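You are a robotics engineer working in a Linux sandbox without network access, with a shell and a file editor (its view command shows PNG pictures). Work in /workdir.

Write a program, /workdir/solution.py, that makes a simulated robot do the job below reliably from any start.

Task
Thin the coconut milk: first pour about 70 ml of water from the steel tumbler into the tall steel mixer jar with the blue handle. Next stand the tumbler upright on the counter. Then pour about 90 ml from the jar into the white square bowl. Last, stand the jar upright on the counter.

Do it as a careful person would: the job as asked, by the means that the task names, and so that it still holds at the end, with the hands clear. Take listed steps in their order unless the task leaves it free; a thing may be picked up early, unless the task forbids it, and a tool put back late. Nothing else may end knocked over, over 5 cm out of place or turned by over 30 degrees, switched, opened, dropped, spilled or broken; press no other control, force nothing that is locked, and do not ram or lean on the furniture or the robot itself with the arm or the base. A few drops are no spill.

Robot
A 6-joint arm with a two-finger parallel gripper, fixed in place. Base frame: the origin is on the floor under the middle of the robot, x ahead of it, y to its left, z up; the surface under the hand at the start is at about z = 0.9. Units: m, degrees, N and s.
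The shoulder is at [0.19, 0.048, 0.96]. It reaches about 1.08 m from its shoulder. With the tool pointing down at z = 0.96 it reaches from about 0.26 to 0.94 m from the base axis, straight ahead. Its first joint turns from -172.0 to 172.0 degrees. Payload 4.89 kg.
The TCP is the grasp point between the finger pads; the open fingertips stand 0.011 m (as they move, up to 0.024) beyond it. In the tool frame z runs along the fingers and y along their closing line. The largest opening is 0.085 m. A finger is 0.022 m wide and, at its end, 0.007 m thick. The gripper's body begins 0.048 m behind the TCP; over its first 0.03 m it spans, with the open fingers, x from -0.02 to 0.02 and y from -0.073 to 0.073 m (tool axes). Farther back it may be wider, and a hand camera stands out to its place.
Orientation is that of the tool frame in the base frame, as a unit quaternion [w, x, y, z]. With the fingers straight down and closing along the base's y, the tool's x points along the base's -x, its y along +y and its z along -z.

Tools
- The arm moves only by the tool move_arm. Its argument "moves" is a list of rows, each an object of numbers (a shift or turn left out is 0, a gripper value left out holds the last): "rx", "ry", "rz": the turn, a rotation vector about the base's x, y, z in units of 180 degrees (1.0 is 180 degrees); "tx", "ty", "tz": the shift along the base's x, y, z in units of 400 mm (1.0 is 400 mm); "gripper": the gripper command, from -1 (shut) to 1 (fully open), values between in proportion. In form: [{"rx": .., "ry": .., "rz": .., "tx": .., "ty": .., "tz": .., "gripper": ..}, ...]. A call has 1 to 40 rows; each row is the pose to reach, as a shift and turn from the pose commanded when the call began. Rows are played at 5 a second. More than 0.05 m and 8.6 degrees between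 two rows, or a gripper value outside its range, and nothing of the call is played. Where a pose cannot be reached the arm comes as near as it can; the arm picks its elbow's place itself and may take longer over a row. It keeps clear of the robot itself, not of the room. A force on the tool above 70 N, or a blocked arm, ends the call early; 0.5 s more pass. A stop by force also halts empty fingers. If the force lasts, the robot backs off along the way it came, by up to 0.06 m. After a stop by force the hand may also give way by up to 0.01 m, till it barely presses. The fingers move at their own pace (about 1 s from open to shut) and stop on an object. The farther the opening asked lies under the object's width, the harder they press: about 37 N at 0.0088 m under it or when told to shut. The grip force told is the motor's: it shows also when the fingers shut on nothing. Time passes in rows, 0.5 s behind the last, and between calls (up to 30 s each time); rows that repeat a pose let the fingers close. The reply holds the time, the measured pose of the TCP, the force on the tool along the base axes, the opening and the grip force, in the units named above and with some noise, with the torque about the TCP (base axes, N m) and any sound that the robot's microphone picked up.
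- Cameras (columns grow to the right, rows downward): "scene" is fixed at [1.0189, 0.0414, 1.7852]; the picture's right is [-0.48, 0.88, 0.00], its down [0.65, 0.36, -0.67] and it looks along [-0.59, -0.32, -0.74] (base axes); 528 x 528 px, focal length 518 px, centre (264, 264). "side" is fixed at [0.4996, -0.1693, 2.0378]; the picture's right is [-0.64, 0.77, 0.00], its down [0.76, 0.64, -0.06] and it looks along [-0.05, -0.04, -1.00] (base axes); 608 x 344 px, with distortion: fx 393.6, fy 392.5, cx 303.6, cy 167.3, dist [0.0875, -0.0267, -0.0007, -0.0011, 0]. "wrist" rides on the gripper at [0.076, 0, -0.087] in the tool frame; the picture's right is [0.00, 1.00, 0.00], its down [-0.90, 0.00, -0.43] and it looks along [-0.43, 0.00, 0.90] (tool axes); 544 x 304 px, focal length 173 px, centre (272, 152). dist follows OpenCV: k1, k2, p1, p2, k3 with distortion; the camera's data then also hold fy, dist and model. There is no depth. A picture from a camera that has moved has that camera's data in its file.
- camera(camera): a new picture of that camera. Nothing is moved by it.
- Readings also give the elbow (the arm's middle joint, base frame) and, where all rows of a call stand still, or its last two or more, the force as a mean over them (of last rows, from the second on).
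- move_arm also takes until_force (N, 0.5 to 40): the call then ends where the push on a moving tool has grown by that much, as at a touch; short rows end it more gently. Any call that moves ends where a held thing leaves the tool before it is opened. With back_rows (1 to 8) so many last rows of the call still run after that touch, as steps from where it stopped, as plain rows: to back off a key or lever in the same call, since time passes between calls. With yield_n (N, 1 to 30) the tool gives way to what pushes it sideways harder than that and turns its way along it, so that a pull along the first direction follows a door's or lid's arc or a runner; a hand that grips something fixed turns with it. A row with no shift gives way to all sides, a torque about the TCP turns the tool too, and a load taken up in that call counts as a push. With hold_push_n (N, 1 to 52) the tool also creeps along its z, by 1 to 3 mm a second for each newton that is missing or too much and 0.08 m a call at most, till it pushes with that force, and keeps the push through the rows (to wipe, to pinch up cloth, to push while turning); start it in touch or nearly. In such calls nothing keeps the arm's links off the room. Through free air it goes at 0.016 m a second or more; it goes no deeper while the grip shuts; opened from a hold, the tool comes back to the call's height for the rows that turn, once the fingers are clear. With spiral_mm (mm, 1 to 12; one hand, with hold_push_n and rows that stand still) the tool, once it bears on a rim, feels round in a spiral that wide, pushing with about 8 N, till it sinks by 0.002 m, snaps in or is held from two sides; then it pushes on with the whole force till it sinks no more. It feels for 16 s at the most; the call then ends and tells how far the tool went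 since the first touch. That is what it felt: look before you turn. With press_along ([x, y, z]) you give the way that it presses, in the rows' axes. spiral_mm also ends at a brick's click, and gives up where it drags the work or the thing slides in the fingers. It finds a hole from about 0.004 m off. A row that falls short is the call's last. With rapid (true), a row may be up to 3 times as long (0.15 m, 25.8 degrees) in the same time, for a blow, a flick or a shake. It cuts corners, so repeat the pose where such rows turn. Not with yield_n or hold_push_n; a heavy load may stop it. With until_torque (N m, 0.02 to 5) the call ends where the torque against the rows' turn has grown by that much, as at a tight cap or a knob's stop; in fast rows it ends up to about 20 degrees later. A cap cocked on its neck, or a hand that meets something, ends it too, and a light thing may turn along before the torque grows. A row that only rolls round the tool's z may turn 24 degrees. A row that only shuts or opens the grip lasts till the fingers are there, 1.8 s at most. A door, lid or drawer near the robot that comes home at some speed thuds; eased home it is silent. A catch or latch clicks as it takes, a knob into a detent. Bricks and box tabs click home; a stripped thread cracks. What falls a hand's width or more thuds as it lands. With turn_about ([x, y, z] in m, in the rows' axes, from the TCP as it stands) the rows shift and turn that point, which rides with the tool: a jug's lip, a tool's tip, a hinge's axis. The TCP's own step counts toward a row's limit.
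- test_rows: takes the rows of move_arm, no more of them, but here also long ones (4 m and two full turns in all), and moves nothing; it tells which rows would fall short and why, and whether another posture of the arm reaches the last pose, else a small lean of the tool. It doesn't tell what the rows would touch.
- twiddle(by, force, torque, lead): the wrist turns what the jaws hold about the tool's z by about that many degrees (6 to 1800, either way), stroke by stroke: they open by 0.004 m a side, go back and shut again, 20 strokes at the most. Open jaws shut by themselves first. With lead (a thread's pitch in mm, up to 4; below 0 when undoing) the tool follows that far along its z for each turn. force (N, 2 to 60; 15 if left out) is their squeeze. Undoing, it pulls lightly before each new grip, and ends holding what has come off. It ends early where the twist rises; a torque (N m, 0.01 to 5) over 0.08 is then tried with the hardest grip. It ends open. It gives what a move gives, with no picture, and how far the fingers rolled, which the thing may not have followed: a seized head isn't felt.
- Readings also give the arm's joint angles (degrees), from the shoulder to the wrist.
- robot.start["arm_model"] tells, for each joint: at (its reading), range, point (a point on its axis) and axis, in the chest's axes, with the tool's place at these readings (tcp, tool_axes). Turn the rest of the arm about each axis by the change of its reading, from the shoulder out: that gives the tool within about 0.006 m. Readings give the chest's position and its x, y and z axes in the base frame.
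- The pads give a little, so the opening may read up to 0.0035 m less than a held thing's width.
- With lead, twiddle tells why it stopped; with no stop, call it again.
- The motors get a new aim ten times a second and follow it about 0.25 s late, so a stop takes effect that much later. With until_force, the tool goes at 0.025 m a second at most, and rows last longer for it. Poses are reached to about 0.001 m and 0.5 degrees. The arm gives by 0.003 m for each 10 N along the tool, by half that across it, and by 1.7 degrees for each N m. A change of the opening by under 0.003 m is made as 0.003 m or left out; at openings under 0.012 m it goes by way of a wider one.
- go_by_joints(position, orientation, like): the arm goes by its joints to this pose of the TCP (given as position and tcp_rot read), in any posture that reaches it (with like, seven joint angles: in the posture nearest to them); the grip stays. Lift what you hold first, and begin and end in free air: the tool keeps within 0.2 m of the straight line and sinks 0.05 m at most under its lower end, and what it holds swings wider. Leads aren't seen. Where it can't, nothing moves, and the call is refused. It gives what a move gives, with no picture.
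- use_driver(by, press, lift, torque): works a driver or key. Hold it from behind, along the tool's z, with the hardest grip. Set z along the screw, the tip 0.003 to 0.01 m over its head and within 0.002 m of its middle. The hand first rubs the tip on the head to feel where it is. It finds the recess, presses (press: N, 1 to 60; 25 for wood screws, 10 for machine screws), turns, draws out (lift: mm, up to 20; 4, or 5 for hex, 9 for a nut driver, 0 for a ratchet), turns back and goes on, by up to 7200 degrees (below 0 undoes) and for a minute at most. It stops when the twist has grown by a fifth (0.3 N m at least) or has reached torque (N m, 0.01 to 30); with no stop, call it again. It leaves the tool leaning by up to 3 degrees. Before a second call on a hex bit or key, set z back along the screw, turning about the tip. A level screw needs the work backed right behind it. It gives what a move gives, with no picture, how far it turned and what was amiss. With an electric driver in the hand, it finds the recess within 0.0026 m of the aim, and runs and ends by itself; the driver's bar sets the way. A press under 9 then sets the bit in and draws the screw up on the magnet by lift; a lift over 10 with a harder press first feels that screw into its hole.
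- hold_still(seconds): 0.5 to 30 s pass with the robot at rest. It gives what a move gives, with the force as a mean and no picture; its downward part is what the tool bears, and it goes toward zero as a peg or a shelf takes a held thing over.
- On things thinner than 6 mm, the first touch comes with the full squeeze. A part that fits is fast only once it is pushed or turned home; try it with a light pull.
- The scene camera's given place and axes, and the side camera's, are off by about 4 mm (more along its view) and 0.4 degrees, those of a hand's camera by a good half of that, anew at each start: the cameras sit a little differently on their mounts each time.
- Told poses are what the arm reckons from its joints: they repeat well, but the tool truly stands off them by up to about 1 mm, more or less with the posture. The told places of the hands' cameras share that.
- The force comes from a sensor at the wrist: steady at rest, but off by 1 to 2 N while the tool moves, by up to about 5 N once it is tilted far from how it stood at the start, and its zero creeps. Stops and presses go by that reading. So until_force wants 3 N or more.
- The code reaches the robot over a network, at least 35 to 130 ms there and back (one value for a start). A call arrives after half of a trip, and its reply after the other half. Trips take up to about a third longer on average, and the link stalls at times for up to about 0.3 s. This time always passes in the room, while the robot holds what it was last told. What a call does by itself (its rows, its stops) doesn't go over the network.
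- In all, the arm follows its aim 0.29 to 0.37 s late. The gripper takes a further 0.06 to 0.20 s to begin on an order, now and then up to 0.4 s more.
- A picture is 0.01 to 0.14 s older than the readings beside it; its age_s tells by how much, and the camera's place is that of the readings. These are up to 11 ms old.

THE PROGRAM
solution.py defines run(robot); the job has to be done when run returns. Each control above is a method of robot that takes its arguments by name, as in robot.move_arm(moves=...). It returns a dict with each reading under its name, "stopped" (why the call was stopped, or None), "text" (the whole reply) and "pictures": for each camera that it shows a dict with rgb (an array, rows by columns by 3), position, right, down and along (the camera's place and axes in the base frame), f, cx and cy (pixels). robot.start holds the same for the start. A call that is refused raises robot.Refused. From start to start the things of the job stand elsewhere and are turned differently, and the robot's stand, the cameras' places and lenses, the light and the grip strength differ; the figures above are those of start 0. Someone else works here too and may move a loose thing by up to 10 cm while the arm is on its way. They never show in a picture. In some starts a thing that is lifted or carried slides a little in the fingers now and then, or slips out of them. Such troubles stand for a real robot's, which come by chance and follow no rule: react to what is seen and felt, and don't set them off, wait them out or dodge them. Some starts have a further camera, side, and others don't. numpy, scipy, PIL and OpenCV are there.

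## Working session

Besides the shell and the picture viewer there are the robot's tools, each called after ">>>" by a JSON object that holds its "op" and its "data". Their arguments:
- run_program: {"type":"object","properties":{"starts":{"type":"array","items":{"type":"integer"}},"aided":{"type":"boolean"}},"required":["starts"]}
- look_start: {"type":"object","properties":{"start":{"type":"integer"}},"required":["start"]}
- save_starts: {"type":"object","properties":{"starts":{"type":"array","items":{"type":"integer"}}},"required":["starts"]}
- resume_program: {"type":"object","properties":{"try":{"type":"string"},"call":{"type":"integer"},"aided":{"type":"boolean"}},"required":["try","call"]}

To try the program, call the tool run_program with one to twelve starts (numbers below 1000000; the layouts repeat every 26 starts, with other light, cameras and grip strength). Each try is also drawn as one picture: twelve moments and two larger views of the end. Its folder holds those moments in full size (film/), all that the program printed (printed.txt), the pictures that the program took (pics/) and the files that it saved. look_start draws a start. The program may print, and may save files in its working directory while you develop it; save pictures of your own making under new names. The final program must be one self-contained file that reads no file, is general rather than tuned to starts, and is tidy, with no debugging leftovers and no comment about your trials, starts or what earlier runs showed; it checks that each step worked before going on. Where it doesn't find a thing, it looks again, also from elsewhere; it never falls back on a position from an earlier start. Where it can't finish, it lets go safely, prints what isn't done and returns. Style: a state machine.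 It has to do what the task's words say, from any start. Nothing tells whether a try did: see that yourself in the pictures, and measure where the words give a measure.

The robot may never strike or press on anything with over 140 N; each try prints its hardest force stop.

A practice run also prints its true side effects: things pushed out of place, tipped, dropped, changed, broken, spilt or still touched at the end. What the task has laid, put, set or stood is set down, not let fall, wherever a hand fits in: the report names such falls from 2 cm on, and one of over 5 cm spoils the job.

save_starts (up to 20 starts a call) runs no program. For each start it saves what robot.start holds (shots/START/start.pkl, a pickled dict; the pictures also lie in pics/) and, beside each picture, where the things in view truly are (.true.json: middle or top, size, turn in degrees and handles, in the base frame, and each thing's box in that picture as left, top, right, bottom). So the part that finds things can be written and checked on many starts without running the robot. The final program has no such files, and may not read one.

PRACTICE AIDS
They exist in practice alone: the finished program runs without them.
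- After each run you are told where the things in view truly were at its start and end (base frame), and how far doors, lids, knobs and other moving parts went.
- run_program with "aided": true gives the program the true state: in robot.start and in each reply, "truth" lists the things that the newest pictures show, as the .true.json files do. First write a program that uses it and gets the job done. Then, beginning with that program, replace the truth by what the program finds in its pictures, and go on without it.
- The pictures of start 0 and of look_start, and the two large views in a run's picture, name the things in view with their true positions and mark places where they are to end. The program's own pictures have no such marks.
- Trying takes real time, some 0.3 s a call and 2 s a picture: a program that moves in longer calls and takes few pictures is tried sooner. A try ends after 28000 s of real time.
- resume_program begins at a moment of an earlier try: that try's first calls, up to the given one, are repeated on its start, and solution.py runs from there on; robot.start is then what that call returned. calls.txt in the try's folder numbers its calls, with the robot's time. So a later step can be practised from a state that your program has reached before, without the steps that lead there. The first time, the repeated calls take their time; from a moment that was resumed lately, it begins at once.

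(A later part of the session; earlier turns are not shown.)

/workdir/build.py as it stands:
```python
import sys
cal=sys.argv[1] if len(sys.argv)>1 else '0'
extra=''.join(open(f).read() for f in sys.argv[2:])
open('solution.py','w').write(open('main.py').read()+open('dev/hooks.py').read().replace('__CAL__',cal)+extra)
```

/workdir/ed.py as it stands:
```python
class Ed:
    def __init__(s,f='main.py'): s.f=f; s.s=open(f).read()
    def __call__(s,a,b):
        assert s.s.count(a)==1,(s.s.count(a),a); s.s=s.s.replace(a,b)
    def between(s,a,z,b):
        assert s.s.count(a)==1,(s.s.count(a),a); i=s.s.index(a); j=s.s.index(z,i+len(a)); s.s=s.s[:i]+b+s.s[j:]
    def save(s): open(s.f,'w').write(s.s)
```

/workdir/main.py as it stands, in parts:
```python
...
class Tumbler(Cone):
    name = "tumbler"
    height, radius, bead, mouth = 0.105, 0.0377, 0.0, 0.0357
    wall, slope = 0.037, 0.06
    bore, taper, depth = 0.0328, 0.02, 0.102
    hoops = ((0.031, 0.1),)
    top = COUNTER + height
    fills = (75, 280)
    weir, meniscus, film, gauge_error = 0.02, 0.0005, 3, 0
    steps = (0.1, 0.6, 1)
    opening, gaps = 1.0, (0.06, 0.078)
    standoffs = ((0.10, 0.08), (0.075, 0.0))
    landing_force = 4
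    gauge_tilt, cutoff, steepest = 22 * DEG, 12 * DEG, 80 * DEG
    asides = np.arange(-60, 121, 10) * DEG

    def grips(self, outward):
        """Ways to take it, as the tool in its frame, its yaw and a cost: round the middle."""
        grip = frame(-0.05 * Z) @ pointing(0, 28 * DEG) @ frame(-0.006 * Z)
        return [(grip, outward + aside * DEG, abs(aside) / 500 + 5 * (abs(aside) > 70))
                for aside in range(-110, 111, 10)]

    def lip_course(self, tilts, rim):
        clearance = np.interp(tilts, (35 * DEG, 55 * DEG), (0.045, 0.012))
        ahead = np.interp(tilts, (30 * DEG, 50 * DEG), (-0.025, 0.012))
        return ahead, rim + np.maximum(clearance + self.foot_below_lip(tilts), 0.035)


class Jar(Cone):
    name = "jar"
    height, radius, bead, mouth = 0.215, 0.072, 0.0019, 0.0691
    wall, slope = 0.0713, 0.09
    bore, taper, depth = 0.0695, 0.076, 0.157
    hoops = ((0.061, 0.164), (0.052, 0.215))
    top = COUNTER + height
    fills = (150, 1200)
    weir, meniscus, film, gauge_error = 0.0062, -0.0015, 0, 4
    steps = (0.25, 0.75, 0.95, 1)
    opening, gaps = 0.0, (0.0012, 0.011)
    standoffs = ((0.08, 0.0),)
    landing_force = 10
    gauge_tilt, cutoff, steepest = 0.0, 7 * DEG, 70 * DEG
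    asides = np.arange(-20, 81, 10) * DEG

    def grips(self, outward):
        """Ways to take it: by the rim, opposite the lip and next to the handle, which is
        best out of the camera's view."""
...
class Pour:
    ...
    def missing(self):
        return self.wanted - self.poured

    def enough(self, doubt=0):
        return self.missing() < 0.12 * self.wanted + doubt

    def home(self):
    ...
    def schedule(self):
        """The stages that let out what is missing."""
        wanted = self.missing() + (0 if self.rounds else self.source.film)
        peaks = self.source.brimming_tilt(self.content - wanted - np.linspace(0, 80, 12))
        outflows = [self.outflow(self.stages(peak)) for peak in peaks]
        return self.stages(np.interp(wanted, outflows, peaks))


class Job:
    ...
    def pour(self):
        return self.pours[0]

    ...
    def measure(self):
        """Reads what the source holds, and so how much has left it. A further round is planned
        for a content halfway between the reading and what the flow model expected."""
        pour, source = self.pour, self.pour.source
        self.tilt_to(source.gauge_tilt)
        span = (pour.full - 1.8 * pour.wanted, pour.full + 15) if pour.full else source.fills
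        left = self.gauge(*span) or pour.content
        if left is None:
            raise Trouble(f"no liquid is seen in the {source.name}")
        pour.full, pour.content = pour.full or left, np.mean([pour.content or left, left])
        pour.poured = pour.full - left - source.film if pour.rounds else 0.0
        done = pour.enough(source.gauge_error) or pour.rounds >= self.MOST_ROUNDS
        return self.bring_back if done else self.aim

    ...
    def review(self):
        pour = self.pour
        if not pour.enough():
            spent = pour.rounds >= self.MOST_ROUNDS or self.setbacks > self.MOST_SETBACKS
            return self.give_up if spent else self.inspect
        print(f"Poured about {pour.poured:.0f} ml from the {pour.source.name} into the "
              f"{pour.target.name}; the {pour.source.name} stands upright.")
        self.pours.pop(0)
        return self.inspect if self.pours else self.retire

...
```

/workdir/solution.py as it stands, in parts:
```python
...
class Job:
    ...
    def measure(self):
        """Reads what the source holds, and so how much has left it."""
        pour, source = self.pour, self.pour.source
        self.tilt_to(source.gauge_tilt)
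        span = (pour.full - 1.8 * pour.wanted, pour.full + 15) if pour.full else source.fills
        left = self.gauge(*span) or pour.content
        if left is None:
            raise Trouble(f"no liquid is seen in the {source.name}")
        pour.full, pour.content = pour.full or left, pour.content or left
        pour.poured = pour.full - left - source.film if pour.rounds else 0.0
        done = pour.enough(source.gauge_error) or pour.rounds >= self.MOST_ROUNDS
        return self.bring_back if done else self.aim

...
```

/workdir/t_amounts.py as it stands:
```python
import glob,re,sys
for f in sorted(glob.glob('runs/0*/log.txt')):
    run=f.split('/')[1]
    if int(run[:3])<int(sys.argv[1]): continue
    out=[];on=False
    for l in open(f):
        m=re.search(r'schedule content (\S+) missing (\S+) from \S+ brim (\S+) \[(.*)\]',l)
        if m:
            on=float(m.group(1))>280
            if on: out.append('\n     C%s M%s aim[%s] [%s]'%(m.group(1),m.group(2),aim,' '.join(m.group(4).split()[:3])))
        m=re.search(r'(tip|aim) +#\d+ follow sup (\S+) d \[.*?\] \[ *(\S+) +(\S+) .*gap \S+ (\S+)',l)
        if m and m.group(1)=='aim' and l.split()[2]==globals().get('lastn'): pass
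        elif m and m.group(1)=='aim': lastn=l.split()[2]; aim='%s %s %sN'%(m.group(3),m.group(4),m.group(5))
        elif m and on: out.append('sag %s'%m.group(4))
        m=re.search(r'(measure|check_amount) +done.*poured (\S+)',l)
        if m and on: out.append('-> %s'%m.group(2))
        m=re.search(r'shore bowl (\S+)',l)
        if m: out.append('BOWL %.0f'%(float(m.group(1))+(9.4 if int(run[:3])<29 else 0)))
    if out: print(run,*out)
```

```bash
cd /workdir && python3 mock.py 0 3 9 && python3 build.py 0
```

```text
0 t 145 calls 49 pics 40 cpu 1.4 ['tumbler az  -20 turn   12 strain 1.52', 'jar az   49 turn   89 strain 0.18'] []
3 t 143 calls 48 pics 40 cpu 1.2 ['tumbler az  -18 turn    6 strain 0.37', 'jar az   60 turn   90 strain 0.56'] []
9 t 146 calls 49 pics 40 cpu 1.3 ['tumbler az  -28 turn   24 strain 3.59', 'jar az   49 turn   90 strain 0.18'] []
```

>>> {"op": "run_program", "data": {"starts": [55,61,62,54,57,41,33,29,66,65,63,38]}}

```text
start 55: the program ran to its end; ended at 212 s after 100 calls; force stops 0; side effects: none; picture: runs/031_start55/film.png
truly, at the start (base frame, m): steel tumbler middle [0.56, -0.69, 0.953], turned 32.0 degrees; mixer jar middle [0.533, -0.35, 1.008], turned 105.0 degrees; black granite counter top [0.85, -0.35, 0.9], turned -90.0 degrees; square bowl middle [0.791, -0.133, 0.932], turned -79.0 degrees
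truly, at the end (base frame, m): steel tumbler middle [0.561, -0.69, 0.953], turned 32.0 degrees; mixer jar middle [0.531, -0.35, 1.008], turned 108.0 degrees; black granite counter top [0.85, -0.35, 0.9], turned -90.0 degrees; square bowl middle [0.791, -0.133, 0.932], turned -79.0 degrees
truly, parts that move: mixer speed dial turns from 0 (shut) to 105 (open) degrees: -0 at the start, -0 to -0 on the way, -0 at the end
measure tumbler full 153.5 model 153.5 poured 0.0
measure tumbler full 153.5 model 79.5 poured 72.0
Poured about 72 ml from the tumbler into the jar; the tumbler stands upright.
measure jar full 517.5 model 517.5 poured 0.0
measure jar full 517.5 model 430.7 poured 83.5
check_bowl jar full 517.5 model 430.7 poured 83.5
Poured about 84 ml from the jar into the bowl; the jar stands upright.

start 61: the program ran to its end; ended at 252 s after 120 calls; force stops 0; side effects: none; picture: runs/031_start61/film.png
truly, at the start (base frame, m): steel tumbler middle [0.382, -0.602, 0.953], turned 53.0 degrees; mixer jar middle [0.518, -0.331, 1.008], turned 94.0 degrees; black granite counter top [0.8, -0.35, 0.9], turned -90.0 degrees; square bowl middle [0.741, -0.133, 0.932], turned -79.0 degrees
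truly, at the end (base frame, m): steel tumbler middle [0.382, -0.602, 0.953], turned 53.0 degrees; mixer jar middle [0.518, -0.331, 1.008], turned 98.0 degrees; black granite counter top [0.8, -0.35, 0.9], turned -90.0 degrees; square bowl middle [0.741, -0.133, 0.932], turned -79.0 degrees
truly, parts that move: top right counter unit drawer slides from 0 (shut) to 475 (open) mm: 0 at the start, 0 to 0 on the way, 0 at the end
measure tumbler full 162.0 model 162.0 poured 0.0
measure tumbler full 162.0 model 90.0 poured 68.0
Poured about 68 ml from the tumbler into the jar; the tumbler stands upright.
measure jar full 511.0 model 511.0 poured 0.0
measure jar full 511.0 model 430.7 poured 70.5
measure jar full 511.0 model 413.6 poured 95.0
check_bowl jar full 506.1 model 413.6 poured 90.1
Poured about 90 ml from the jar into the bowl; the jar stands upright.

start 62: the program ran to its end; ended at 218 s after 100 calls; force stops 0; side effects: none; picture: runs/031_start62/film.png
truly, at the start (base frame, m): steel tumbler middle [0.556, -0.673, 0.953], turned -50.0 degrees; mixer jar middle [0.625, -0.401, 1.008], turned -41.0 degrees; black granite counter top [0.9, -0.4, 0.9], turned -90.0 degrees; square bowl middle [0.841, -0.183, 0.932], turned -79.0 degrees
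truly, at the end (base frame, m): steel tumbler middle [0.557, -0.673, 0.953], turned -49.0 degrees; mixer jar middle [0.622, -0.402, 1.008], turned -41.0 degrees; black granite counter top [0.9, -0.4, 0.9], turned -90.0 degrees; square bowl middle [0.841, -0.183, 0.932], turned -79.0 degrees
truly, parts that move: top right counter unit drawer slides from 0 (shut) to 475 (open) mm: 0 at the start, 0 to 0 on the way, 0 at the end; mixer speed dial turns from 0 (shut) to 105 (open) degrees: -0 at the start, -0 to -0 on the way, -0 at the end; top left counter unit drawer slides from 0 (shut) to 475 (open) mm: 0 at the start, 0 to 0 on the way, 0 at the end
measure tumbler full 152.5 model 152.5 poured 0.0
measure tumbler full 152.5 model 80.0 poured 69.0
Poured about 69 ml from the tumbler into the jar; the tumbler stands upright.
measure jar full 517.5 model 517.5 poured 0.0
measure jar full 517.5 model 429.7 poured 85.5
check_bowl jar full 517.5 model 429.7 poured 85.5
Poured about 86 ml from the jar into the bowl; the jar stands upright.

start 54: the program ran to its end; ended at 249 s after 115 calls; force stops 0; side effects: none; picture: runs/031_start54/film.png
truly, at the start (base frame, m): steel tumbler middle [0.559, -0.683, 0.953], turned -61.0 degrees; mixer jar middle [0.421, -0.187, 1.008], turned 173.0 degrees; black granite counter top [0.8, -0.35, 0.9], turned -90.0 degrees; square bowl middle [0.741, -0.133, 0.932], turned -79.0 degrees
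truly, at the end (base frame, m): steel tumbler middle [0.559, -0.682, 0.953], turned -49.0 degrees; mixer jar middle [0.424, -0.183, 1.008], turned 166.0 degrees; black granite counter top [0.8, -0.35, 0.9], turned -90.0 degrees; square bowl middle [0.741, -0.133, 0.932], turned -79.0 degrees
truly, parts that move: mixer speed dial turns from 0 (shut) to 105 (open) degrees: -0 at the start, -0 to -0 on the way, -0 at the end; mixer reset button slides from 0 (shut) to 3 (open) mm: -0 at the start, -0 to -0 on the way, -0 at the end
measure tumbler full 177.5 model 177.5 poured 0.0
measure tumbler full 177.5 model 109.5 poured 60.0
measure tumbler full 177.5 model 103.8 poured 66.5
Poured about 66 ml from the tumbler into the jar; the tumbler stands upright.
measure jar full 505.0 model 505.0 poured 0.0
measure jar full 505.0 model 409.5 poured 101.0
check_bowl jar full 508.0 model 409.5 poured 104.0
Poured about 104 ml from the jar into the bowl; the jar stands upright.

start 57: the program ran to its end; ended at 213 s after 100 calls; force stops 0; side effects: none; picture: runs/031_start57/film.png
truly, at the start (base frame, m): steel tumbler middle [0.423, -0.706, 0.953], turned 38.0 degrees; mixer jar middle [0.426, -0.103, 1.008], turned -160.0 degrees; black granite counter top [0.8, -0.3, 0.9], turned -90.0 degrees; square bowl middle [0.741, -0.083, 0.932], turned -79.0 degrees
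truly, at the end (base frame, m): steel tumbler middle [0.422, -0.706, 0.953], turned 43.0 degrees; mixer jar middle [0.426, -0.104, 1.008], turned -160.0 degrees; black granite counter top [0.8, -0.3, 0.9], turned -90.0 degrees; square bowl middle [0.741, -0.083, 0.932], turned -79.0 degrees
truly, parts that move: socket switch turns from -8 (shut) to 8 (open) degrees: 8 at the start, 8 to 8 on the way, 8 at the end; top right counter unit drawer slides from 0 (shut) to 475 (open) mm: 0 at the start, 0 to 0 on the way, 0 at the end
measure tumbler full 155.0 model 155.0 poured 0.0
measure tumbler full 155.0 model 81.2 poured 71.5
Poured about 72 ml from the tumbler into the jar; the tumbler stands upright.
measure jar full 517.0 model 517.0 poured 0.0
measure jar full 517.0 model 428.7 poured 86.5
check_bowl jar full 518.5 model 428.7 poured 88.0
Poured about 88 ml from the jar into the bowl; the jar stands upright.

start 41: the program ran to its end; ended at 226 s after 106 calls; force stops 0; side effects: none; picture: runs/031_start41/film.png
truly, at the start (base frame, m): steel tumbler middle [0.465, -0.65, 0.953], turned 37.0 degrees; mixer jar middle [0.438, -0.412, 1.008], turned 114.0 degrees; black granite counter top [0.85, -0.3, 0.9], turned -90.0 degrees; square bowl middle [0.791, -0.083, 0.932], turned -79.0 degrees
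truly, at the end (base frame, m): steel tumbler middle [0.465, -0.651, 0.953], turned 33.0 degrees; mixer jar middle [0.436, -0.413, 1.008], turned 113.0 degrees; black granite counter top [0.85, -0.3, 0.9], turned -90.0 degrees; square bowl middle [0.791, -0.083, 0.932], turned -79.0 degrees
truly, parts that move: top right counter unit drawer slides from 0 (shut) to 475 (open) mm: 0 at the start, 0 to 0 on the way, 0 at the end; socket switch turns from -8 (shut) to 8 (open) degrees: 8 at the start, 8 to 8 on the way, 8 at the end; mixer speed dial turns from 0 (shut) to 105 (open) degrees: -0 at the start, -0 to -0 on the way, -0 at the end; mixer reset button slides from 0 (shut) to 3 (open) mm: -0 at the start, -0 to -0 on the way, -0 at the end
measure tumbler full 192.0 model 192.0 poured 0.0
measure tumbler full 192.0 model 121.5 poured 65.0
Poured about 65 ml from the tumbler into the jar; the tumbler stands upright.
measure jar full 505.0 model 505.0 poured 0.0
measure jar full 505.0 model 418.2 poured 83.5
check_bowl jar full 511.4 model 418.2 poured 89.9
Poured about 90 ml from the jar into the bowl; the jar stands upright.

start 33: the program ran to its end; ended at 289 s after 144 calls; force stops 0; side effects: none; picture: runs/031_start33/film.png
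truly, at the start (base frame, m): steel tumbler middle [0.584, -0.513, 0.953], turned -73.0 degrees; mixer jar middle [0.45, -0.342, 1.008], turned 0.0 degrees; black granite counter top [0.8, -0.35, 0.9], turned -90.0 degrees; square bowl middle [0.741, -0.133, 0.932], turned -79.0 degrees
truly, at the end (base frame, m): steel tumbler middle [0.584, -0.513, 0.953], turned -77.0 degrees; mixer jar middle [0.449, -0.344, 1.008], turned -7.0 degrees; black granite counter top [0.8, -0.35, 0.9], turned -90.0 degrees; square bowl middle [0.741, -0.133, 0.932], turned -79.0 degrees
truly, parts that move: mixer speed dial turns from 0 (shut) to 105 (open) degrees: -0 at the start, -0 to -0 on the way, -0 at the end; mixer reset button slides from 0 (shut) to 3 (open) mm: -0 at the start, -0 to -0 on the way, -0 at the end; top left counter unit drawer slides from 0 (shut) to 475 (open) mm: 0 at the start, 0 to 0 on the way, 0 at the end
measure tumbler full 188.0 model 188.0 poured 0.0
measure tumbler full 188.0 model 115.5 poured 69.0
Poured about 69 ml from the tumbler into the jar; the tumbler stands upright.
measure jar full 513.5 model 513.5 poured 0.0
measure jar full 513.5 model 430.2 poured 76.5
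check_bowl jar full 512.8 model 430.2 poured 75.8
measure jar full 512.8 model 416.6 poured 95.5
check_bowl jar full 515.8 model 416.6 poured 98.5
Poured about 98 ml from the jar into the bowl; the jar stands upright.

start 29: the program ran to its end; ended at 212 s after 100 calls; force stops 0; side effects: none; picture: runs/031_start29/film.png
truly, at the start (base frame, m): steel tumbler middle [0.56, -0.69, 0.953], turned 32.0 degrees; mixer jar middle [0.533, -0.35, 1.008], turned 105.0 degrees; black granite counter top [0.85, -0.35, 0.9], turned -90.0 degrees; square bowl middle [0.791, -0.133, 0.932], turned -79.0 degrees
truly, at the end (base frame, m): steel tumbler middle [0.561, -0.69, 0.953], turned 21.0 degrees; mixer jar middle [0.534, -0.353, 1.008], turned 110.0 degrees; black granite counter top [0.85, -0.35, 0.9], turned -90.0 degrees; square bowl middle [0.791, -0.133, 0.932], turned -79.0 degrees
truly, parts that move: mixer speed dial turns from 0 (shut) to 105 (open) degrees: -0 at the start, -0 to -0 on the way, -0 at the end; socket switch turns from -8 (shut) to 8 (open) degrees: 8 at the start, 8 to 8 on the way, 8 at the end
measure tumbler full 181.0 model 181.0 poured 0.0
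measure tumbler full 181.0 model 110.7 poured 64.5
Poured about 64 ml from the tumbler into the jar; the tumbler stands upright.
measure jar full 511.5 model 511.5 poured 0.0
measure jar full 511.5 model 423.2 poured 86.5
check_bowl jar full 505.9 model 423.2 poured 80.9
Poured about 81 ml from the jar into the bowl; the jar stands upright.

start 66: the program ran to its end; ended at 218 s after 98 calls; force stops 0; side effects: none; picture: runs/031_start66/film.png
truly, at the start (base frame, m): steel tumbler middle [0.4, -0.626, 0.953], turned 24.0 degrees; mixer jar middle [0.449, -0.116, 1.008], turned 101.0 degrees; black granite counter top [0.8, -0.3, 0.9], turned -90.0 degrees; square bowl middle [0.741, -0.083, 0.932], turned -78.0 degrees
truly, at the end (base frame, m): steel tumbler middle [0.399, -0.626, 0.953], turned 24.0 degrees; mixer jar middle [0.447, -0.117, 1.008], turned 106.0 degrees; black granite counter top [0.8, -0.3, 0.9], turned -90.0 degrees; square bowl middle [0.741, -0.083, 0.932], turned -78.0 degrees
truly, parts that move: top right counter unit drawer slides from 0 (shut) to 475 (open) mm: 0 at the start, 0 to 0 on the way, 0 at the end
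measure tumbler full 147.5 model 147.5 poured 0.0
measure tumbler full 147.5 model 72.7 poured 73.5
Poured about 74 ml from the tumbler into the jar; the tumbler stands upright.
measure jar full 516.0 model 516.0 poured 0.0
measure jar full 516.0 model 425.7 poured 90.5
check_bowl jar full 514.1 model 425.7 poured 88.6
Poured about 89 ml from the jar into the bowl; the jar stands upright.

start 65: the program ran to its end; ended at 294 s after 146 calls; force stops 0; side effects: none; picture: runs/031_start65/film.png
truly, at the start (base frame, m): steel tumbler middle [0.617, -0.794, 0.953], turned -27.0 degrees; mixer jar middle [0.582, -0.471, 1.008], turned -1.0 degrees; black granite counter top [0.85, -0.4, 0.9], turned -90.0 degrees; square bowl middle [0.791, -0.183, 0.932], turned -79.0 degrees
truly, at the end (base frame, m): steel tumbler middle [0.615, -0.792, 0.953], turned -31.0 degrees; mixer jar middle [0.634, -0.431, 1.008], turned -35.0 degrees; black granite counter top [0.85, -0.4, 0.9], turned -90.0 degrees; square bowl middle [0.791, -0.183, 0.932], turned -79.0 degrees
truly, parts that move: mixer speed dial turns from 0 (shut) to 105 (open) degrees: -0 at the start, -0 to -0 on the way, -0 at the end; mixer reset button slides from 0 (shut) to 3 (open) mm: -0 at the start, -0 to -0 on the way, -0 at the end; mixer coupler turns from 0 (shut) to 360 (open) degrees: -0 at the start, -0 to -0 on the way, -0 at the end; socket switch turns from -8 (shut) to 8 (open) degrees: 8 at the start, 8 to 8 on the way, 8 at the end; top left counter unit drawer slides from 0 (shut) to 475 (open) mm: 0 at the start, 0 to 0 on the way, 0 at the end
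Setback in 'lift': the tumbler has slid in the fingers.
measure tumbler full 207.0 model 207.0 poured 0.0
measure tumbler full 207.0 model 135.2 poured 67.5
Poured about 68 ml from the tumbler into the jar; the tumbler stands upright.
Setback in 'carry': stopped in row 10: the held thing left the tool; the commanded pose is now the measured one.
measure jar full 507.0 model 507.0 poured 0.0
measure jar full 507.0 model 417.5 poured 89.0
check_bowl jar full 504.8 model 417.5 poured 86.8
Poured about 87 ml from the jar into the bowl; the jar stands upright.

start 63: the program ran to its end; ended at 203 s after 100 calls; force stops 0; side effects: none; picture: runs/031_start63/film.png
truly, at the start (base frame, m): steel tumbler middle [0.577, -0.578, 0.953], turned 34.0 degrees; mixer jar middle [0.466, -0.255, 1.008], turned -89.0 degrees; black granite counter top [0.8, -0.3, 0.9], turned -90.0 degrees; square bowl middle [0.741, -0.083, 0.932], turned -79.0 degrees
truly, at the end (base frame, m): steel tumbler middle [0.577, -0.578, 0.953], turned 35.0 degrees; mixer jar middle [0.466, -0.254, 1.008], turned -87.0 degrees; black granite counter top [0.8, -0.3, 0.9], turned -90.0 degrees; square bowl middle [0.741, -0.083, 0.932], turned -79.0 degrees
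truly, parts that move: mixer speed dial turns from 0 (shut) to 105 (open) degrees: -0 at the start, -0 to -0 on the way, -0 at the end; mixer coupler turns from 0 (shut) to 360 (open) degrees: -0 at the start, -0 to -0 on the way, -0 at the end; second right counter unit drawer slides from 0 (shut) to 475 (open) mm: 0 at the start, 0 to 0 on the way, 0 at the end
measure tumbler full 172.5 model 172.5 poured 0.0
measure tumbler full 172.5 model 100.2 poured 68.5
Poured about 68 ml from the tumbler into the jar; the tumbler stands upright.
measure jar full 514.5 model 514.5 poured 0.0
measure jar full 514.5 model 415.5 poured 108.0
check_bowl jar full 511.5 model 415.5 poured 105.0
Poured about 105 ml from the jar into the bowl; the jar stands upright.

start 38: the program ran to its end; ended at 213 s after 100 calls; force stops 0; side effects: none; picture: runs/031_start38/film.png
truly, at the start (base frame, m): steel tumbler middle [0.348, -0.563, 0.953], turned 17.0 degrees; mixer jar middle [0.463, -0.264, 1.008], turned 99.0 degrees; black granite counter top [0.8, -0.35, 0.9], turned -90.0 degrees; square bowl middle [0.741, -0.133, 0.932], turned -79.0 degrees
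truly, at the end (base frame, m): steel tumbler middle [0.348, -0.563, 0.953], turned 17.0 degrees; mixer jar middle [0.462, -0.265, 1.008], turned 102.0 degrees; black granite counter top [0.8, -0.35, 0.9], turned -90.0 degrees; square bowl middle [0.741, -0.133, 0.932], turned -79.0 degrees
truly, parts that move: top right counter unit drawer slides from 0 (shut) to 475 (open) mm: 0 at the start, 0 to 0 on the way, 0 at the end
measure tumbler full 204.0 model 204.0 poured 0.0
measure tumbler full 204.0 model 131.2 poured 69.5
Poured about 70 ml from the tumbler into the jar; the tumbler stands upright.
measure jar full 511.0 model 511.0 poured 0.0
measure jar full 511.0 model 426.2 poured 79.5
check_bowl jar full 517.0 model 426.2 poured 85.5
Poured about 86 ml from the jar into the bowl; the jar stands upright.
```

```bash
cd /workdir && python3 t_amounts.py 31; cat > _a.py <<'E'
from ed import Ed
rep=Ed('main.py')
rep('''    weir, meniscus, film, gauge_error = 0.02, 0.0005, 3, 0
    steps = (0.1, 0.6, 1)
''','''    weir, meniscus, film = 0.02, 0.0005, 3
    steps, boldness = (0.1, 0.6, 1), 1.0
''')
rep('''    weir, meniscus, film, gauge_error = 0.0062, -0.0015, 0, 4
    steps = (0.25, 0.75, 0.95, 1)
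''','''    weir, meniscus, film = 0.0062, -0.0015, 0
    steps, boldness = (0.25, 0.75, 0.95, 1), 0.75
''')
rep('''    def enough(self, doubt=0):
        return self.missing() < 0.12 * self.wanted + doubt
''','''    def enough(self, tolerance):
        return self.missing() < tolerance * self.wanted
''')
rep('''        """The stages that let out what is missing."""
        wanted = self.missing() + (0 if self.rounds else self.source.film)
''','''        """The stages of the next round. As nothing can be taken back, the first one holds
        back from a source whose flow is hard to foretell."""
        first = self.source.boldness * self.wanted + self.source.film
        wanted = self.missing() if self.rounds else first
''')
rep("pour.enough(source.gauge_error)","pour.enough(0.09)")
rep("if not pour.enough():","if not pour.enough(0.12):")
rep('''        pour.full, pour.content = pour.full or left, np.mean([pour.content or left, left])
''','''        pour.full, pour.content = pour.full or left, left
''')
rep('''        """Reads what the source holds, and so how much has left it. A further round is planned
        for a content halfway between the reading and what the flow model expected."""''','''        """Reads what the source holds, and so how much has left it."""''')
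rep.save()
E
python3 _a.py; python3 mock.py 0 3 && python3 build.py 0
```

```text
031_start29 
     C511.5 M90.0 aim[-3.4 -3.22 19.3N] [61.33 63.22 63.98] sag 0.25 sag 0.33 sag -0.83 -> 86.5 BOWL 79
031_start33 
     C513.5 M90.0 aim[0.37 -1.6 36.7N] [61.26 63.15 63.91] sag 0.02 sag -0.17 sag -0. -> 76.5 BOWL 76 
     C430.2 M14.2 aim[-0.05 -1.5 38.0N] [63.25 63.74 63.93] sag 0.03 sag 0.28 sag 0.1 -> 95.5 BOWL 100
031_start38 
     C511.0 M90.0 aim[-0.59 -2.15 33.3N] [61.34 63.24 64.] sag 0.08 sag 0.18 sag 0.22 -> 79.5 BOWL 88
031_start41 
     C505.0 M90.0 aim[2.19 -2.37 21.0N] [61.54 63.44 64.2] sag 0.14 sag 0.35 sag -0.15 -> 83.5 BOWL 92
031_start54 
     C505.0 M90.0 aim[0.54 -1.67 37.4N] [61.54 63.44 64.2] sag 0.11 sag 0.05 sag 0.18 -> 101.0 BOWL 105
031_start55 
     C517.5 M90.0 aim[-0.6 -2.33 29.1N] [61.13 63.02 63.77] sag 0.09 sag 0.39 sag 0.06 -> 83.5 BOWL 84
031_start57 
     C517.0 M90.0 aim[0.14 -1.74 43.0N] [61.15 63.04 63.79] sag -0.24 sag 0.02 sag 0.14 -> 86.5 BOWL 88
031_start61 
     C511.0 M90.0 aim[-2.43 -1.9 28.9N] [61.34 63.24 64.] sag 0.4 sag 0.22 sag 0.43 -> 70.5 
     C430.7 M19.5 aim[-0.72 -1.04 29.1N] [63.29 63.9 64.14] sag 0.51 sag -0.2 sag 0.54 -> 95.0 BOWL 88
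031_start62 
     C517.5 M90.0 aim[-0.22 -0.61 34.1N] [61.13 63.02 63.77] sag -0.86 sag -0.72 sag -0.75 -> 85.5 BOWL 86
031_start63 
     C514.5 M90.0 aim[0.26 -1.73 34.3N] [61.23 63.12 63.88] sag -0.09 sag -0.33 sag -0.19 -> 108.0 BOWL 104
031_start65 
     C507.0 M90.0 aim[0.21 -2.21 27.4N] [61.47 63.37 64.13] sag -0.27 sag 0. sag -0.1 -> 89.0 BOWL 86
031_start66 
     C516.0 M90.0 aim[-2.63 -2.25 27.6N] [61.18 63.07 63.83] sag 0.75 sag 0.35 sag -0.08 -> 90.5 BOWL 88
0 t 171 calls 59 pics 47 cpu 1.2 ['tumbler az  -20 turn   12 strain 1.52', 'jar az   49 turn   89 strain 0.18'] []
3 t 169 calls 58 pics 47 cpu 1.1 ['tumbler az  -18 turn    6 strain 0.37', 'jar az   60 turn   90 strain 0.56'] []
```

View /workdir/runs/031_start65/film.png

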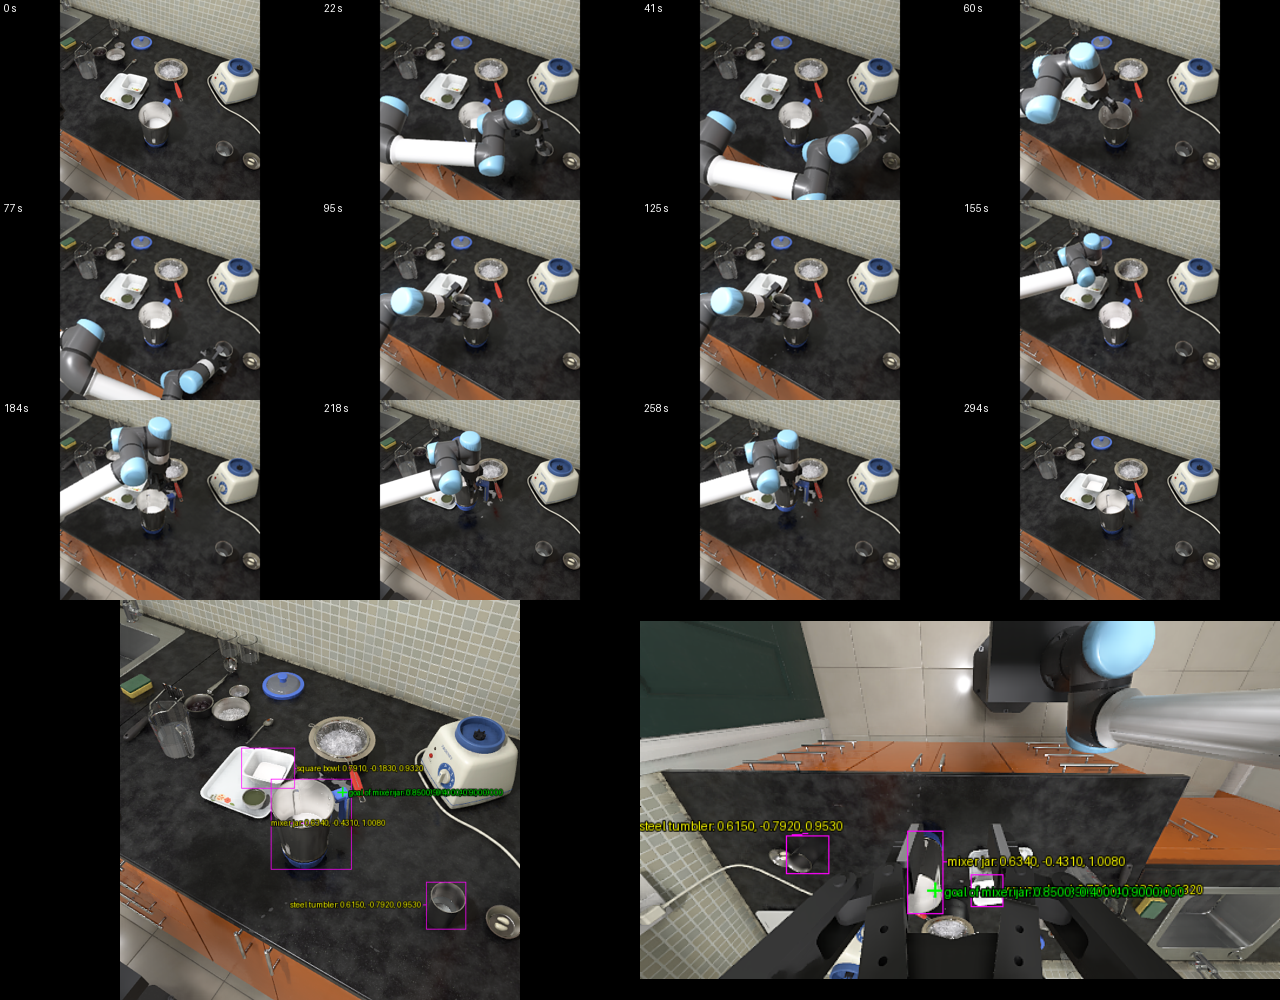

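>>> {"op": "run_program", "data": {"starts": [54,63,61,33,78,79,82,84,86,88,91,93]}}

```text
start 54: the program ran to its end; ended at 285 s after 139 calls; force stops 0; side effects: none; picture: runs/032_start54/film.png
truly, at the start (base frame, m): steel tumbler middle [0.559, -0.683, 0.953], turned -61.0 degrees; mixer jar middle [0.421, -0.187, 1.008], turned 173.0 degrees; black granite counter top [0.8, -0.35, 0.9], turned -90.0 degrees; square bowl middle [0.741, -0.133, 0.932], turned -79.0 degrees
truly, at the end (base frame, m): steel tumbler middle [0.56, -0.682, 0.953], turned -56.0 degrees; mixer jar middle [0.421, -0.17, 1.008], turned 162.0 degrees; black granite counter top [0.8, -0.35, 0.9], turned -90.0 degrees; square bowl middle [0.741, -0.133, 0.932], turned -79.0 degrees
truly, parts that move: mixer speed dial turns from 0 (shut) to 105 (open) degrees: -0 at the start, -0 to -0 on the way, -0 at the end; mixer reset button slides from 0 (shut) to 3 (open) mm: -0 at the start, -0 to -0 on the way, -0 at the end
measure tumbler full 178.0 model 178.0 poured 0.0
measure tumbler full 178.0 model 108.5 poured 66.5
Poured about 66 ml from the tumbler into the jar; the tumbler stands upright.
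Setback in 'lift': the jar has slid in the fingers.
measure jar full 507.0 model 507.0 poured 0.0
measure jar full 507.0 model 435.5 poured 71.5
measure jar full 507.0 model 403.0 poured 104.0
check_bowl jar full 507.0 model 403.0 poured 104.0
Poured about 104 ml from the jar into the bowl; the jar stands upright.

start 63: the program ran to its end; ended at 194 s after 100 calls; force stops 0; side effects: none; picture: runs/032_start63/film.png
truly, at the start (base frame, m): steel tumbler middle [0.577, -0.578, 0.953], turned 34.0 degrees; mixer jar middle [0.466, -0.255, 1.008], turned -89.0 degrees; black granite counter top [0.8, -0.3, 0.9], turned -90.0 degrees; square bowl middle [0.741, -0.083, 0.932], turned -79.0 degrees
truly, at the end (base frame, m): steel tumbler middle [0.576, -0.578, 0.953], turned 34.0 degrees; mixer jar middle [0.465, -0.255, 1.008], turned -88.0 degrees; black granite counter top [0.8, -0.3, 0.9], turned -90.0 degrees; square bowl middle [0.741, -0.083, 0.932], turned -79.0 degrees
truly, parts that move: mixer speed dial turns from 0 (shut) to 105 (open) degrees: -0 at the start, -0 to -0 on the way, -0 at the end; mixer coupler turns from 0 (shut) to 360 (open) degrees: -0 at the start, -0 to -0 on the way, -0 at the end; second right counter unit drawer slides from 0 (shut) to 475 (open) mm: 0 at the start, 0 to 0 on the way, 0 at the end
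measure tumbler full 172.5 model 172.5 poured 0.0
measure tumbler full 172.5 model 101.0 poured 68.5
Poured about 68 ml from the tumbler into the jar; the tumbler stands upright.
measure jar full 515.0 model 515.0 poured 0.0
measure jar full 515.0 model 429.5 poured 85.5
check_bowl jar full 510.5 model 429.5 poured 81.0
Poured about 81 ml from the jar into the bowl; the jar stands upright.

start 61: the program ran to its end; ended at 249 s after 120 calls; force stops 0; side effects: none; picture: runs/032_start61/film.png
truly, at the start (base frame, m): steel tumbler middle [0.382, -0.602, 0.953], turned 53.0 degrees; mixer jar middle [0.518, -0.331, 1.008], turned 94.0 degrees; black granite counter top [0.8, -0.35, 0.9], turned -90.0 degrees; square bowl middle [0.741, -0.133, 0.932], turned -79.0 degrees
truly, at the end (base frame, m): steel tumbler middle [0.382, -0.602, 0.953], turned 53.0 degrees; mixer jar middle [0.518, -0.33, 1.008], turned 100.0 degrees; black granite counter top [0.8, -0.35, 0.9], turned -90.0 degrees; square bowl middle [0.741, -0.133, 0.932], turned -79.0 degrees
truly, parts that move: top right counter unit drawer slides from 0 (shut) to 475 (open) mm: 0 at the start, 0 to 0 on the way, 0 at the end
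measure tumbler full 162.0 model 162.0 poured 0.0
measure tumbler full 162.0 model 91.5 poured 67.5
Poured about 68 ml from the tumbler into the jar; the tumbler stands upright.
measure jar full 511.0 model 511.0 poured 0.0
measure jar full 511.0 model 466.5 poured 44.5
measure jar full 511.0 model 420.0 poured 91.0
check_bowl jar full 509.5 model 420.0 poured 89.5
Poured about 90 ml from the jar into the bowl; the jar stands upright.

start 33: the program ran to its end; ended at 275 s after 136 calls; force stops 0; side effects: none; picture: runs/032_start33/film.png
truly, at the start (base frame, m): steel tumbler middle [0.584, -0.513, 0.953], turned -73.0 degrees; mixer jar middle [0.45, -0.342, 1.008], turned 0.0 degrees; black granite counter top [0.8, -0.35, 0.9], turned -90.0 degrees; square bowl middle [0.741, -0.133, 0.932], turned -79.0 degrees
truly, at the end (base frame, m): steel tumbler middle [0.584, -0.513, 0.953], turned -68.0 degrees; mixer jar middle [0.448, -0.343, 1.008], turned -2.0 degrees; black granite counter top [0.8, -0.35, 0.9], turned -90.0 degrees; square bowl middle [0.741, -0.133, 0.932], turned -79.0 degrees
truly, parts that move: mixer speed dial turns from 0 (shut) to 105 (open) degrees: -0 at the start, -0 to -0 on the way, -0 at the end; mixer reset button slides from 0 (shut) to 3 (open) mm: -0 at the start, -0 to -0 on the way, -0 at the end; top left counter unit drawer slides from 0 (shut) to 475 (open) mm: 0 at the start, 0 to 0 on the way, 0 at the end
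measure tumbler full 188.0 model 188.0 poured 0.0
measure tumbler full 188.0 model 116.0 poured 69.0
Poured about 69 ml from the tumbler into the jar; the tumbler stands upright.
measure jar full 511.5 model 511.5 poured 0.0
measure jar full 511.5 model 455.0 poured 56.5
measure jar full 511.5 model 439.0 poured 72.5
measure jar full 511.5 model 427.0 poured 84.5
check_bowl jar full 513.8 model 427.0 poured 86.8
Poured about 87 ml from the jar into the bowl; the jar stands upright.

start 78: the program ran to its end; ended at 341 s after 205 calls; force stops 0; side effects: none; picture: runs/032_start78/film.png
truly, at the start (base frame, m): steel tumbler middle [0.487, -0.556, 0.953], turned -9.0 degrees; mixer jar middle [0.43, -0.236, 1.008], turned -175.0 degrees; black granite counter top [0.8, -0.35, 0.9], turned -90.0 degrees; square bowl middle [0.741, -0.133, 0.932], turned -79.0 degrees
truly, at the end (base frame, m): steel tumbler middle [0.487, -0.556, 0.953], turned -11.0 degrees; mixer jar middle [0.43, -0.236, 1.008], turned -176.0 degrees; black granite counter top [0.8, -0.35, 0.9], turned -90.0 degrees; square bowl middle [0.741, -0.133, 0.932], turned -79.0 degrees
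truly, parts that move: mixer speed dial turns from 0 (shut) to 105 (open) degrees: -0 at the start, -0 to -0 on the way, -0 at the end
Setback in 'inspect': the jar is nowhere seen standing upright.
measure tumbler full 203.0 model 203.0 poured 0.0
measure tumbler full 203.0 model 203.5 poured -3.5
measure tumbler full 203.0 model 132.5 poured 67.5
Poured about 68 ml from the tumbler into the jar; the tumbler stands upright.
measure jar full 503.0 model 503.0 poured 0.0
measure jar full 503.0 model 440.5 poured 62.5
measure jar full 503.0 model 418.5 poured 84.5
check_bowl jar full 507.1 model 418.5 poured 88.6
Poured about 89 ml from the jar into the bowl; the jar stands upright.

start 79: the program ran to its end; ended at 293 s after 152 calls; force stops 0; side effects: none; picture: runs/032_start79/film.png
truly, at the start (base frame, m): steel tumbler middle [0.57, -0.71, 0.953], turned 50.0 degrees; mixer jar middle [0.52, -0.414, 1.008], turned -107.0 degrees; black granite counter top [0.85, -0.35, 0.9], turned -90.0 degrees; square bowl middle [0.791, -0.133, 0.932], turned -79.0 degrees
truly, at the end (base frame, m): steel tumbler middle [0.568, -0.71, 0.953], turned 50.0 degrees; mixer jar middle [0.514, -0.41, 1.008], turned -112.0 degrees; black granite counter top [0.85, -0.35, 0.9], turned -90.0 degrees; square bowl middle [0.791, -0.133, 0.932], turned -79.0 degrees
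truly, parts that move: mixer speed dial turns from 0 (shut) to 105 (open) degrees: -0 at the start, -0 to -0 on the way, -0 at the end; socket switch turns from -8 (shut) to 8 (open) degrees: 8 at the start, 8 to 8 on the way, 8 at the end
Setback in 'lift': the tumbler has slid in the fingers.
measure tumbler full 167.0 model 167.0 poured 0.0
measure tumbler full 167.0 model 167.0 poured -3.0
measure tumbler full 167.0 model 95.5 poured 68.5
Poured about 68 ml from the tumbler into the jar; the tumbler stands upright.
measure jar full 506.5 model 506.5 poured 0.0
measure jar full 506.5 model 435.5 poured 71.0
measure jar full 506.5 model 407.5 poured 99.0
check_bowl jar full 509.5 model 407.5 poured 102.0
Poured about 102 ml from the jar into the bowl; the jar stands upright.

start 82: the program ran to its end; ended at 241 s after 118 calls; force stops 0; side effects: none; picture: runs/032_start82/film.png
truly, at the start (base frame, m): steel tumbler middle [0.547, -0.622, 0.953], turned -70.0 degrees; mixer jar middle [0.46, -0.113, 1.008], turned -142.0 degrees; black granite counter top [0.85, -0.3, 0.9], turned -90.0 degrees; square bowl middle [0.791, -0.083, 0.932], turned -79.0 degrees
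truly, at the end (base frame, m): steel tumbler middle [0.547, -0.623, 0.953], turned -70.0 degrees; mixer jar middle [0.458, -0.112, 1.008], turned -142.0 degrees; black granite counter top [0.85, -0.3, 0.9], turned -90.0 degrees; square bowl middle [0.791, -0.083, 0.932], turned -79.0 degrees
truly, parts that move: mixer speed dial turns from 0 (shut) to 105 (open) degrees: -0 at the start, -0 to -0 on the way, -0 at the end; mixer reset button slides from 0 (shut) to 3 (open) mm: -0 at the start, -0 to -0 on the way, -0 at the end
measure tumbler full 192.5 model 192.5 poured 0.0
measure tumbler full 192.5 model 119.5 poured 70.0
Poured about 70 ml from the tumbler into the jar; the tumbler stands upright.
measure jar full 511.0 model 511.0 poured 0.0
measure jar full 511.0 model 442.5 poured 68.5
measure jar full 511.0 model 420.0 poured 91.0
check_bowl jar full 512.1 model 420.0 poured 92.1
Poured about 92 ml from the jar into the bowl; the jar stands upright.

start 84: the program ran to its end; ended at 253 s after 118 calls; force stops 0; side effects: none; picture: runs/032_start84/film.png
truly, at the start (base frame, m): steel tumbler middle [0.581, -0.625, 0.953], turned -23.0 degrees; mixer jar middle [0.627, -0.414, 1.008], turned 53.0 degrees; black granite counter top [0.9, -0.3, 0.9], turned -90.0 degrees; square bowl middle [0.841, -0.083, 0.932], turned -79.0 degrees
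truly, at the end (base frame, m): steel tumbler middle [0.581, -0.624, 0.953], turned -23.0 degrees; mixer jar middle [0.628, -0.414, 1.008], turned 55.0 degrees; black granite counter top [0.9, -0.3, 0.9], turned -90.0 degrees; square bowl middle [0.841, -0.083, 0.932], turned -79.0 degrees
truly, parts that move: mixer speed dial turns from 0 (shut) to 105 (open) degrees: -0 at the start, -0 to -0 on the way, -0 at the end
measure tumbler full 173.0 model 173.0 poured 0.0
measure tumbler full 173.0 model 103.0 poured 67.0
Poured about 67 ml from the tumbler into the jar; the tumbler stands upright.
measure jar full 507.0 model 507.0 poured 0.0
measure jar full 507.0 model 445.0 poured 62.0
Setback in 'measure': the arm fell short of its goal.
check_bowl jar full 544.9 model 417.0 poured 99.9
Poured about 100 ml from the jar into the bowl; the jar stands upright.

start 86: the program ran to its end; ended at 277 s after 134 calls; force stops 0; side effects: none; picture: runs/032_start86/film.png
truly, at the start (base frame, m): steel tumbler middle [0.539, -0.632, 0.953], turned 46.0 degrees; mixer jar middle [0.488, -0.16, 1.008], turned 125.0 degrees; black granite counter top [0.85, -0.3, 0.9], turned -90.0 degrees; square bowl middle [0.791, -0.083, 0.932], turned -79.0 degrees
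truly, at the end (base frame, m): steel tumbler middle [0.539, -0.633, 0.953], turned 41.0 degrees; mixer jar middle [0.487, -0.163, 1.008], turned 129.0 degrees; black granite counter top [0.85, -0.3, 0.9], turned -90.0 degrees; square bowl middle [0.791, -0.083, 0.932], turned -79.0 degrees
truly, parts that move: mixer speed dial turns from 0 (shut) to 105 (open) degrees: -0 at the start, -0 to -0 on the way, -0 at the end; mixer reset button slides from 0 (shut) to 3 (open) mm: -0 at the start, -0 to -0 on the way, -0 at the end
measure tumbler full 165.5 model 165.5 poured 0.0
measure tumbler full 165.5 model 92.0 poured 70.5
Poured about 70 ml from the tumbler into the jar; the tumbler stands upright.
measure jar full 510.0 model 510.0 poured 0.0
measure jar full 510.0 model 452.0 poured 58.0
measure jar full 510.0 model 433.5 poured 76.5
measure jar full 510.0 model 427.5 poured 82.5
check_bowl jar full 512.6 model 427.5 poured 85.1
Poured about 85 ml from the jar into the bowl; the jar stands upright.

start 88: the program ran to its end; ended at 215 s after 104 calls; force stops 0; side effects: none; picture: runs/032_start88/film.png
truly, at the start (base frame, m): steel tumbler middle [0.556, -0.673, 0.953], turned -50.0 degrees; mixer jar middle [0.625, -0.401, 1.008], turned -41.0 degrees; black granite counter top [0.9, -0.4, 0.9], turned -90.0 degrees; square bowl middle [0.841, -0.183, 0.932], turned -79.0 degrees
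truly, at the end (base frame, m): steel tumbler middle [0.557, -0.671, 0.953], turned -46.0 degrees; mixer jar middle [0.624, -0.404, 1.008], turned -41.0 degrees; black granite counter top [0.9, -0.4, 0.9], turned -90.0 degrees; square bowl middle [0.841, -0.183, 0.932], turned -79.0 degrees
truly, parts that move: top right counter unit drawer slides from 0 (shut) to 475 (open) mm: 0 at the start, 0 to 0 on the way, 0 at the end; mixer speed dial turns from 0 (shut) to 105 (open) degrees: -0 at the start, -0 to -0 on the way, -0 at the end
measure tumbler full 199.5 model 199.5 poured 0.0
measure tumbler full 199.5 model 129.0 poured 67.5
Poured about 68 ml from the tumbler into the jar; the tumbler stands upright.
measure jar full 505.0 model 505.0 poured 0.0
measure jar full 505.0 model 415.0 poured 90.0
check_bowl jar full 498.6 model 415.0 poured 83.6
Poured about 84 ml from the jar into the bowl; the jar stands upright.

start 91: the program ran to its end; ended at 283 s after 135 calls; force stops 0; side effects: none; picture: runs/032_start91/film.png
truly, at the start (base frame, m): steel tumbler middle [0.617, -0.794, 0.953], turned -27.0 degrees; mixer jar middle [0.582, -0.471, 1.008], turned -1.0 degrees; black granite counter top [0.85, -0.4, 0.9], turned -90.0 degrees; square bowl middle [0.791, -0.183, 0.932], turned -79.0 degrees
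truly, at the end (base frame, m): steel tumbler middle [0.617, -0.794, 0.953], turned -28.0 degrees; mixer jar middle [0.579, -0.472, 1.008], turned 0.0 degrees; black granite counter top [0.85, -0.4, 0.9], turned -90.0 degrees; square bowl middle [0.791, -0.183, 0.932], turned -79.0 degrees
truly, parts that move: mixer speed dial turns from 0 (shut) to 105 (open) degrees: -0 at the start, -0 to -0 on the way, -0 at the end; mixer reset button slides from 0 (shut) to 3 (open) mm: -0 at the start, -0 to -0 on the way, -0 at the end; socket switch turns from -8 (shut) to 8 (open) degrees: 8 at the start, 8 to 8 on the way, 8 at the end; kitchen scale tare button slides from 0 (shut) to 2 (open) mm: -0 at the start, -0 to -0 on the way, -0 at the end; top left counter unit drawer slides from 0 (shut) to 475 (open) mm: 0 at the start, 0 to 0 on the way, 0 at the end
measure tumbler full 191.5 model 191.5 poured 0.0
measure tumbler full 191.5 model 178.0 poured 10.5
measure tumbler full 191.5 model 123.0 poured 65.5
Poured about 66 ml from the tumbler into the jar; the tumbler stands upright.
measure jar full 512.0 model 512.0 poured 0.0
measure jar full 512.0 model 443.5 poured 68.5
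measure jar full 512.0 model 427.5 poured 84.5
check_bowl jar full 513.1 model 427.5 poured 85.6
Poured about 86 ml from the jar into the bowl; the jar stands upright.

start 93: the program ran to its end; ended at 249 s after 122 calls; force stops 0; side effects: none; picture: runs/032_start93/film.png
truly, at the start (base frame, m): steel tumbler middle [0.465, -0.65, 0.953], turned 37.0 degrees; mixer jar middle [0.438, -0.412, 1.008], turned 114.0 degrees; black granite counter top [0.85, -0.3, 0.9], turned -90.0 degrees; square bowl middle [0.791, -0.083, 0.932], turned -78.0 degrees
truly, at the end (base frame, m): steel tumbler middle [0.465, -0.65, 0.953], turned 37.0 degrees; mixer jar middle [0.439, -0.411, 1.008], turned 110.0 degrees; black granite counter top [0.85, -0.3, 0.9], turned -90.0 degrees; square bowl middle [0.791, -0.083, 0.932], turned -78.0 degrees
truly, parts that move: top right counter unit drawer slides from 0 (shut) to 475 (open) mm: 0 at the start, 0 to 0 on the way, 0 at the end; second right counter unit drawer slides from 0 (shut) to 475 (open) mm: 0 at the start, 0 to 0 on the way, 0 at the end
measure tumbler full 180.5 model 180.5 poured 0.0
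measure tumbler full 180.5 model 111.0 poured 66.5
Poured about 66 ml from the tumbler into the jar; the tumbler stands upright.
measure jar full 510.0 model 510.0 poured 0.0
measure jar full 510.0 model 454.5 poured 55.5
measure jar full 510.0 model 422.5 poured 87.5
check_bowl jar full 511.9 model 422.5 poured 89.4
Poured about 89 ml from the jar into the bowl; the jar stands upright.
```

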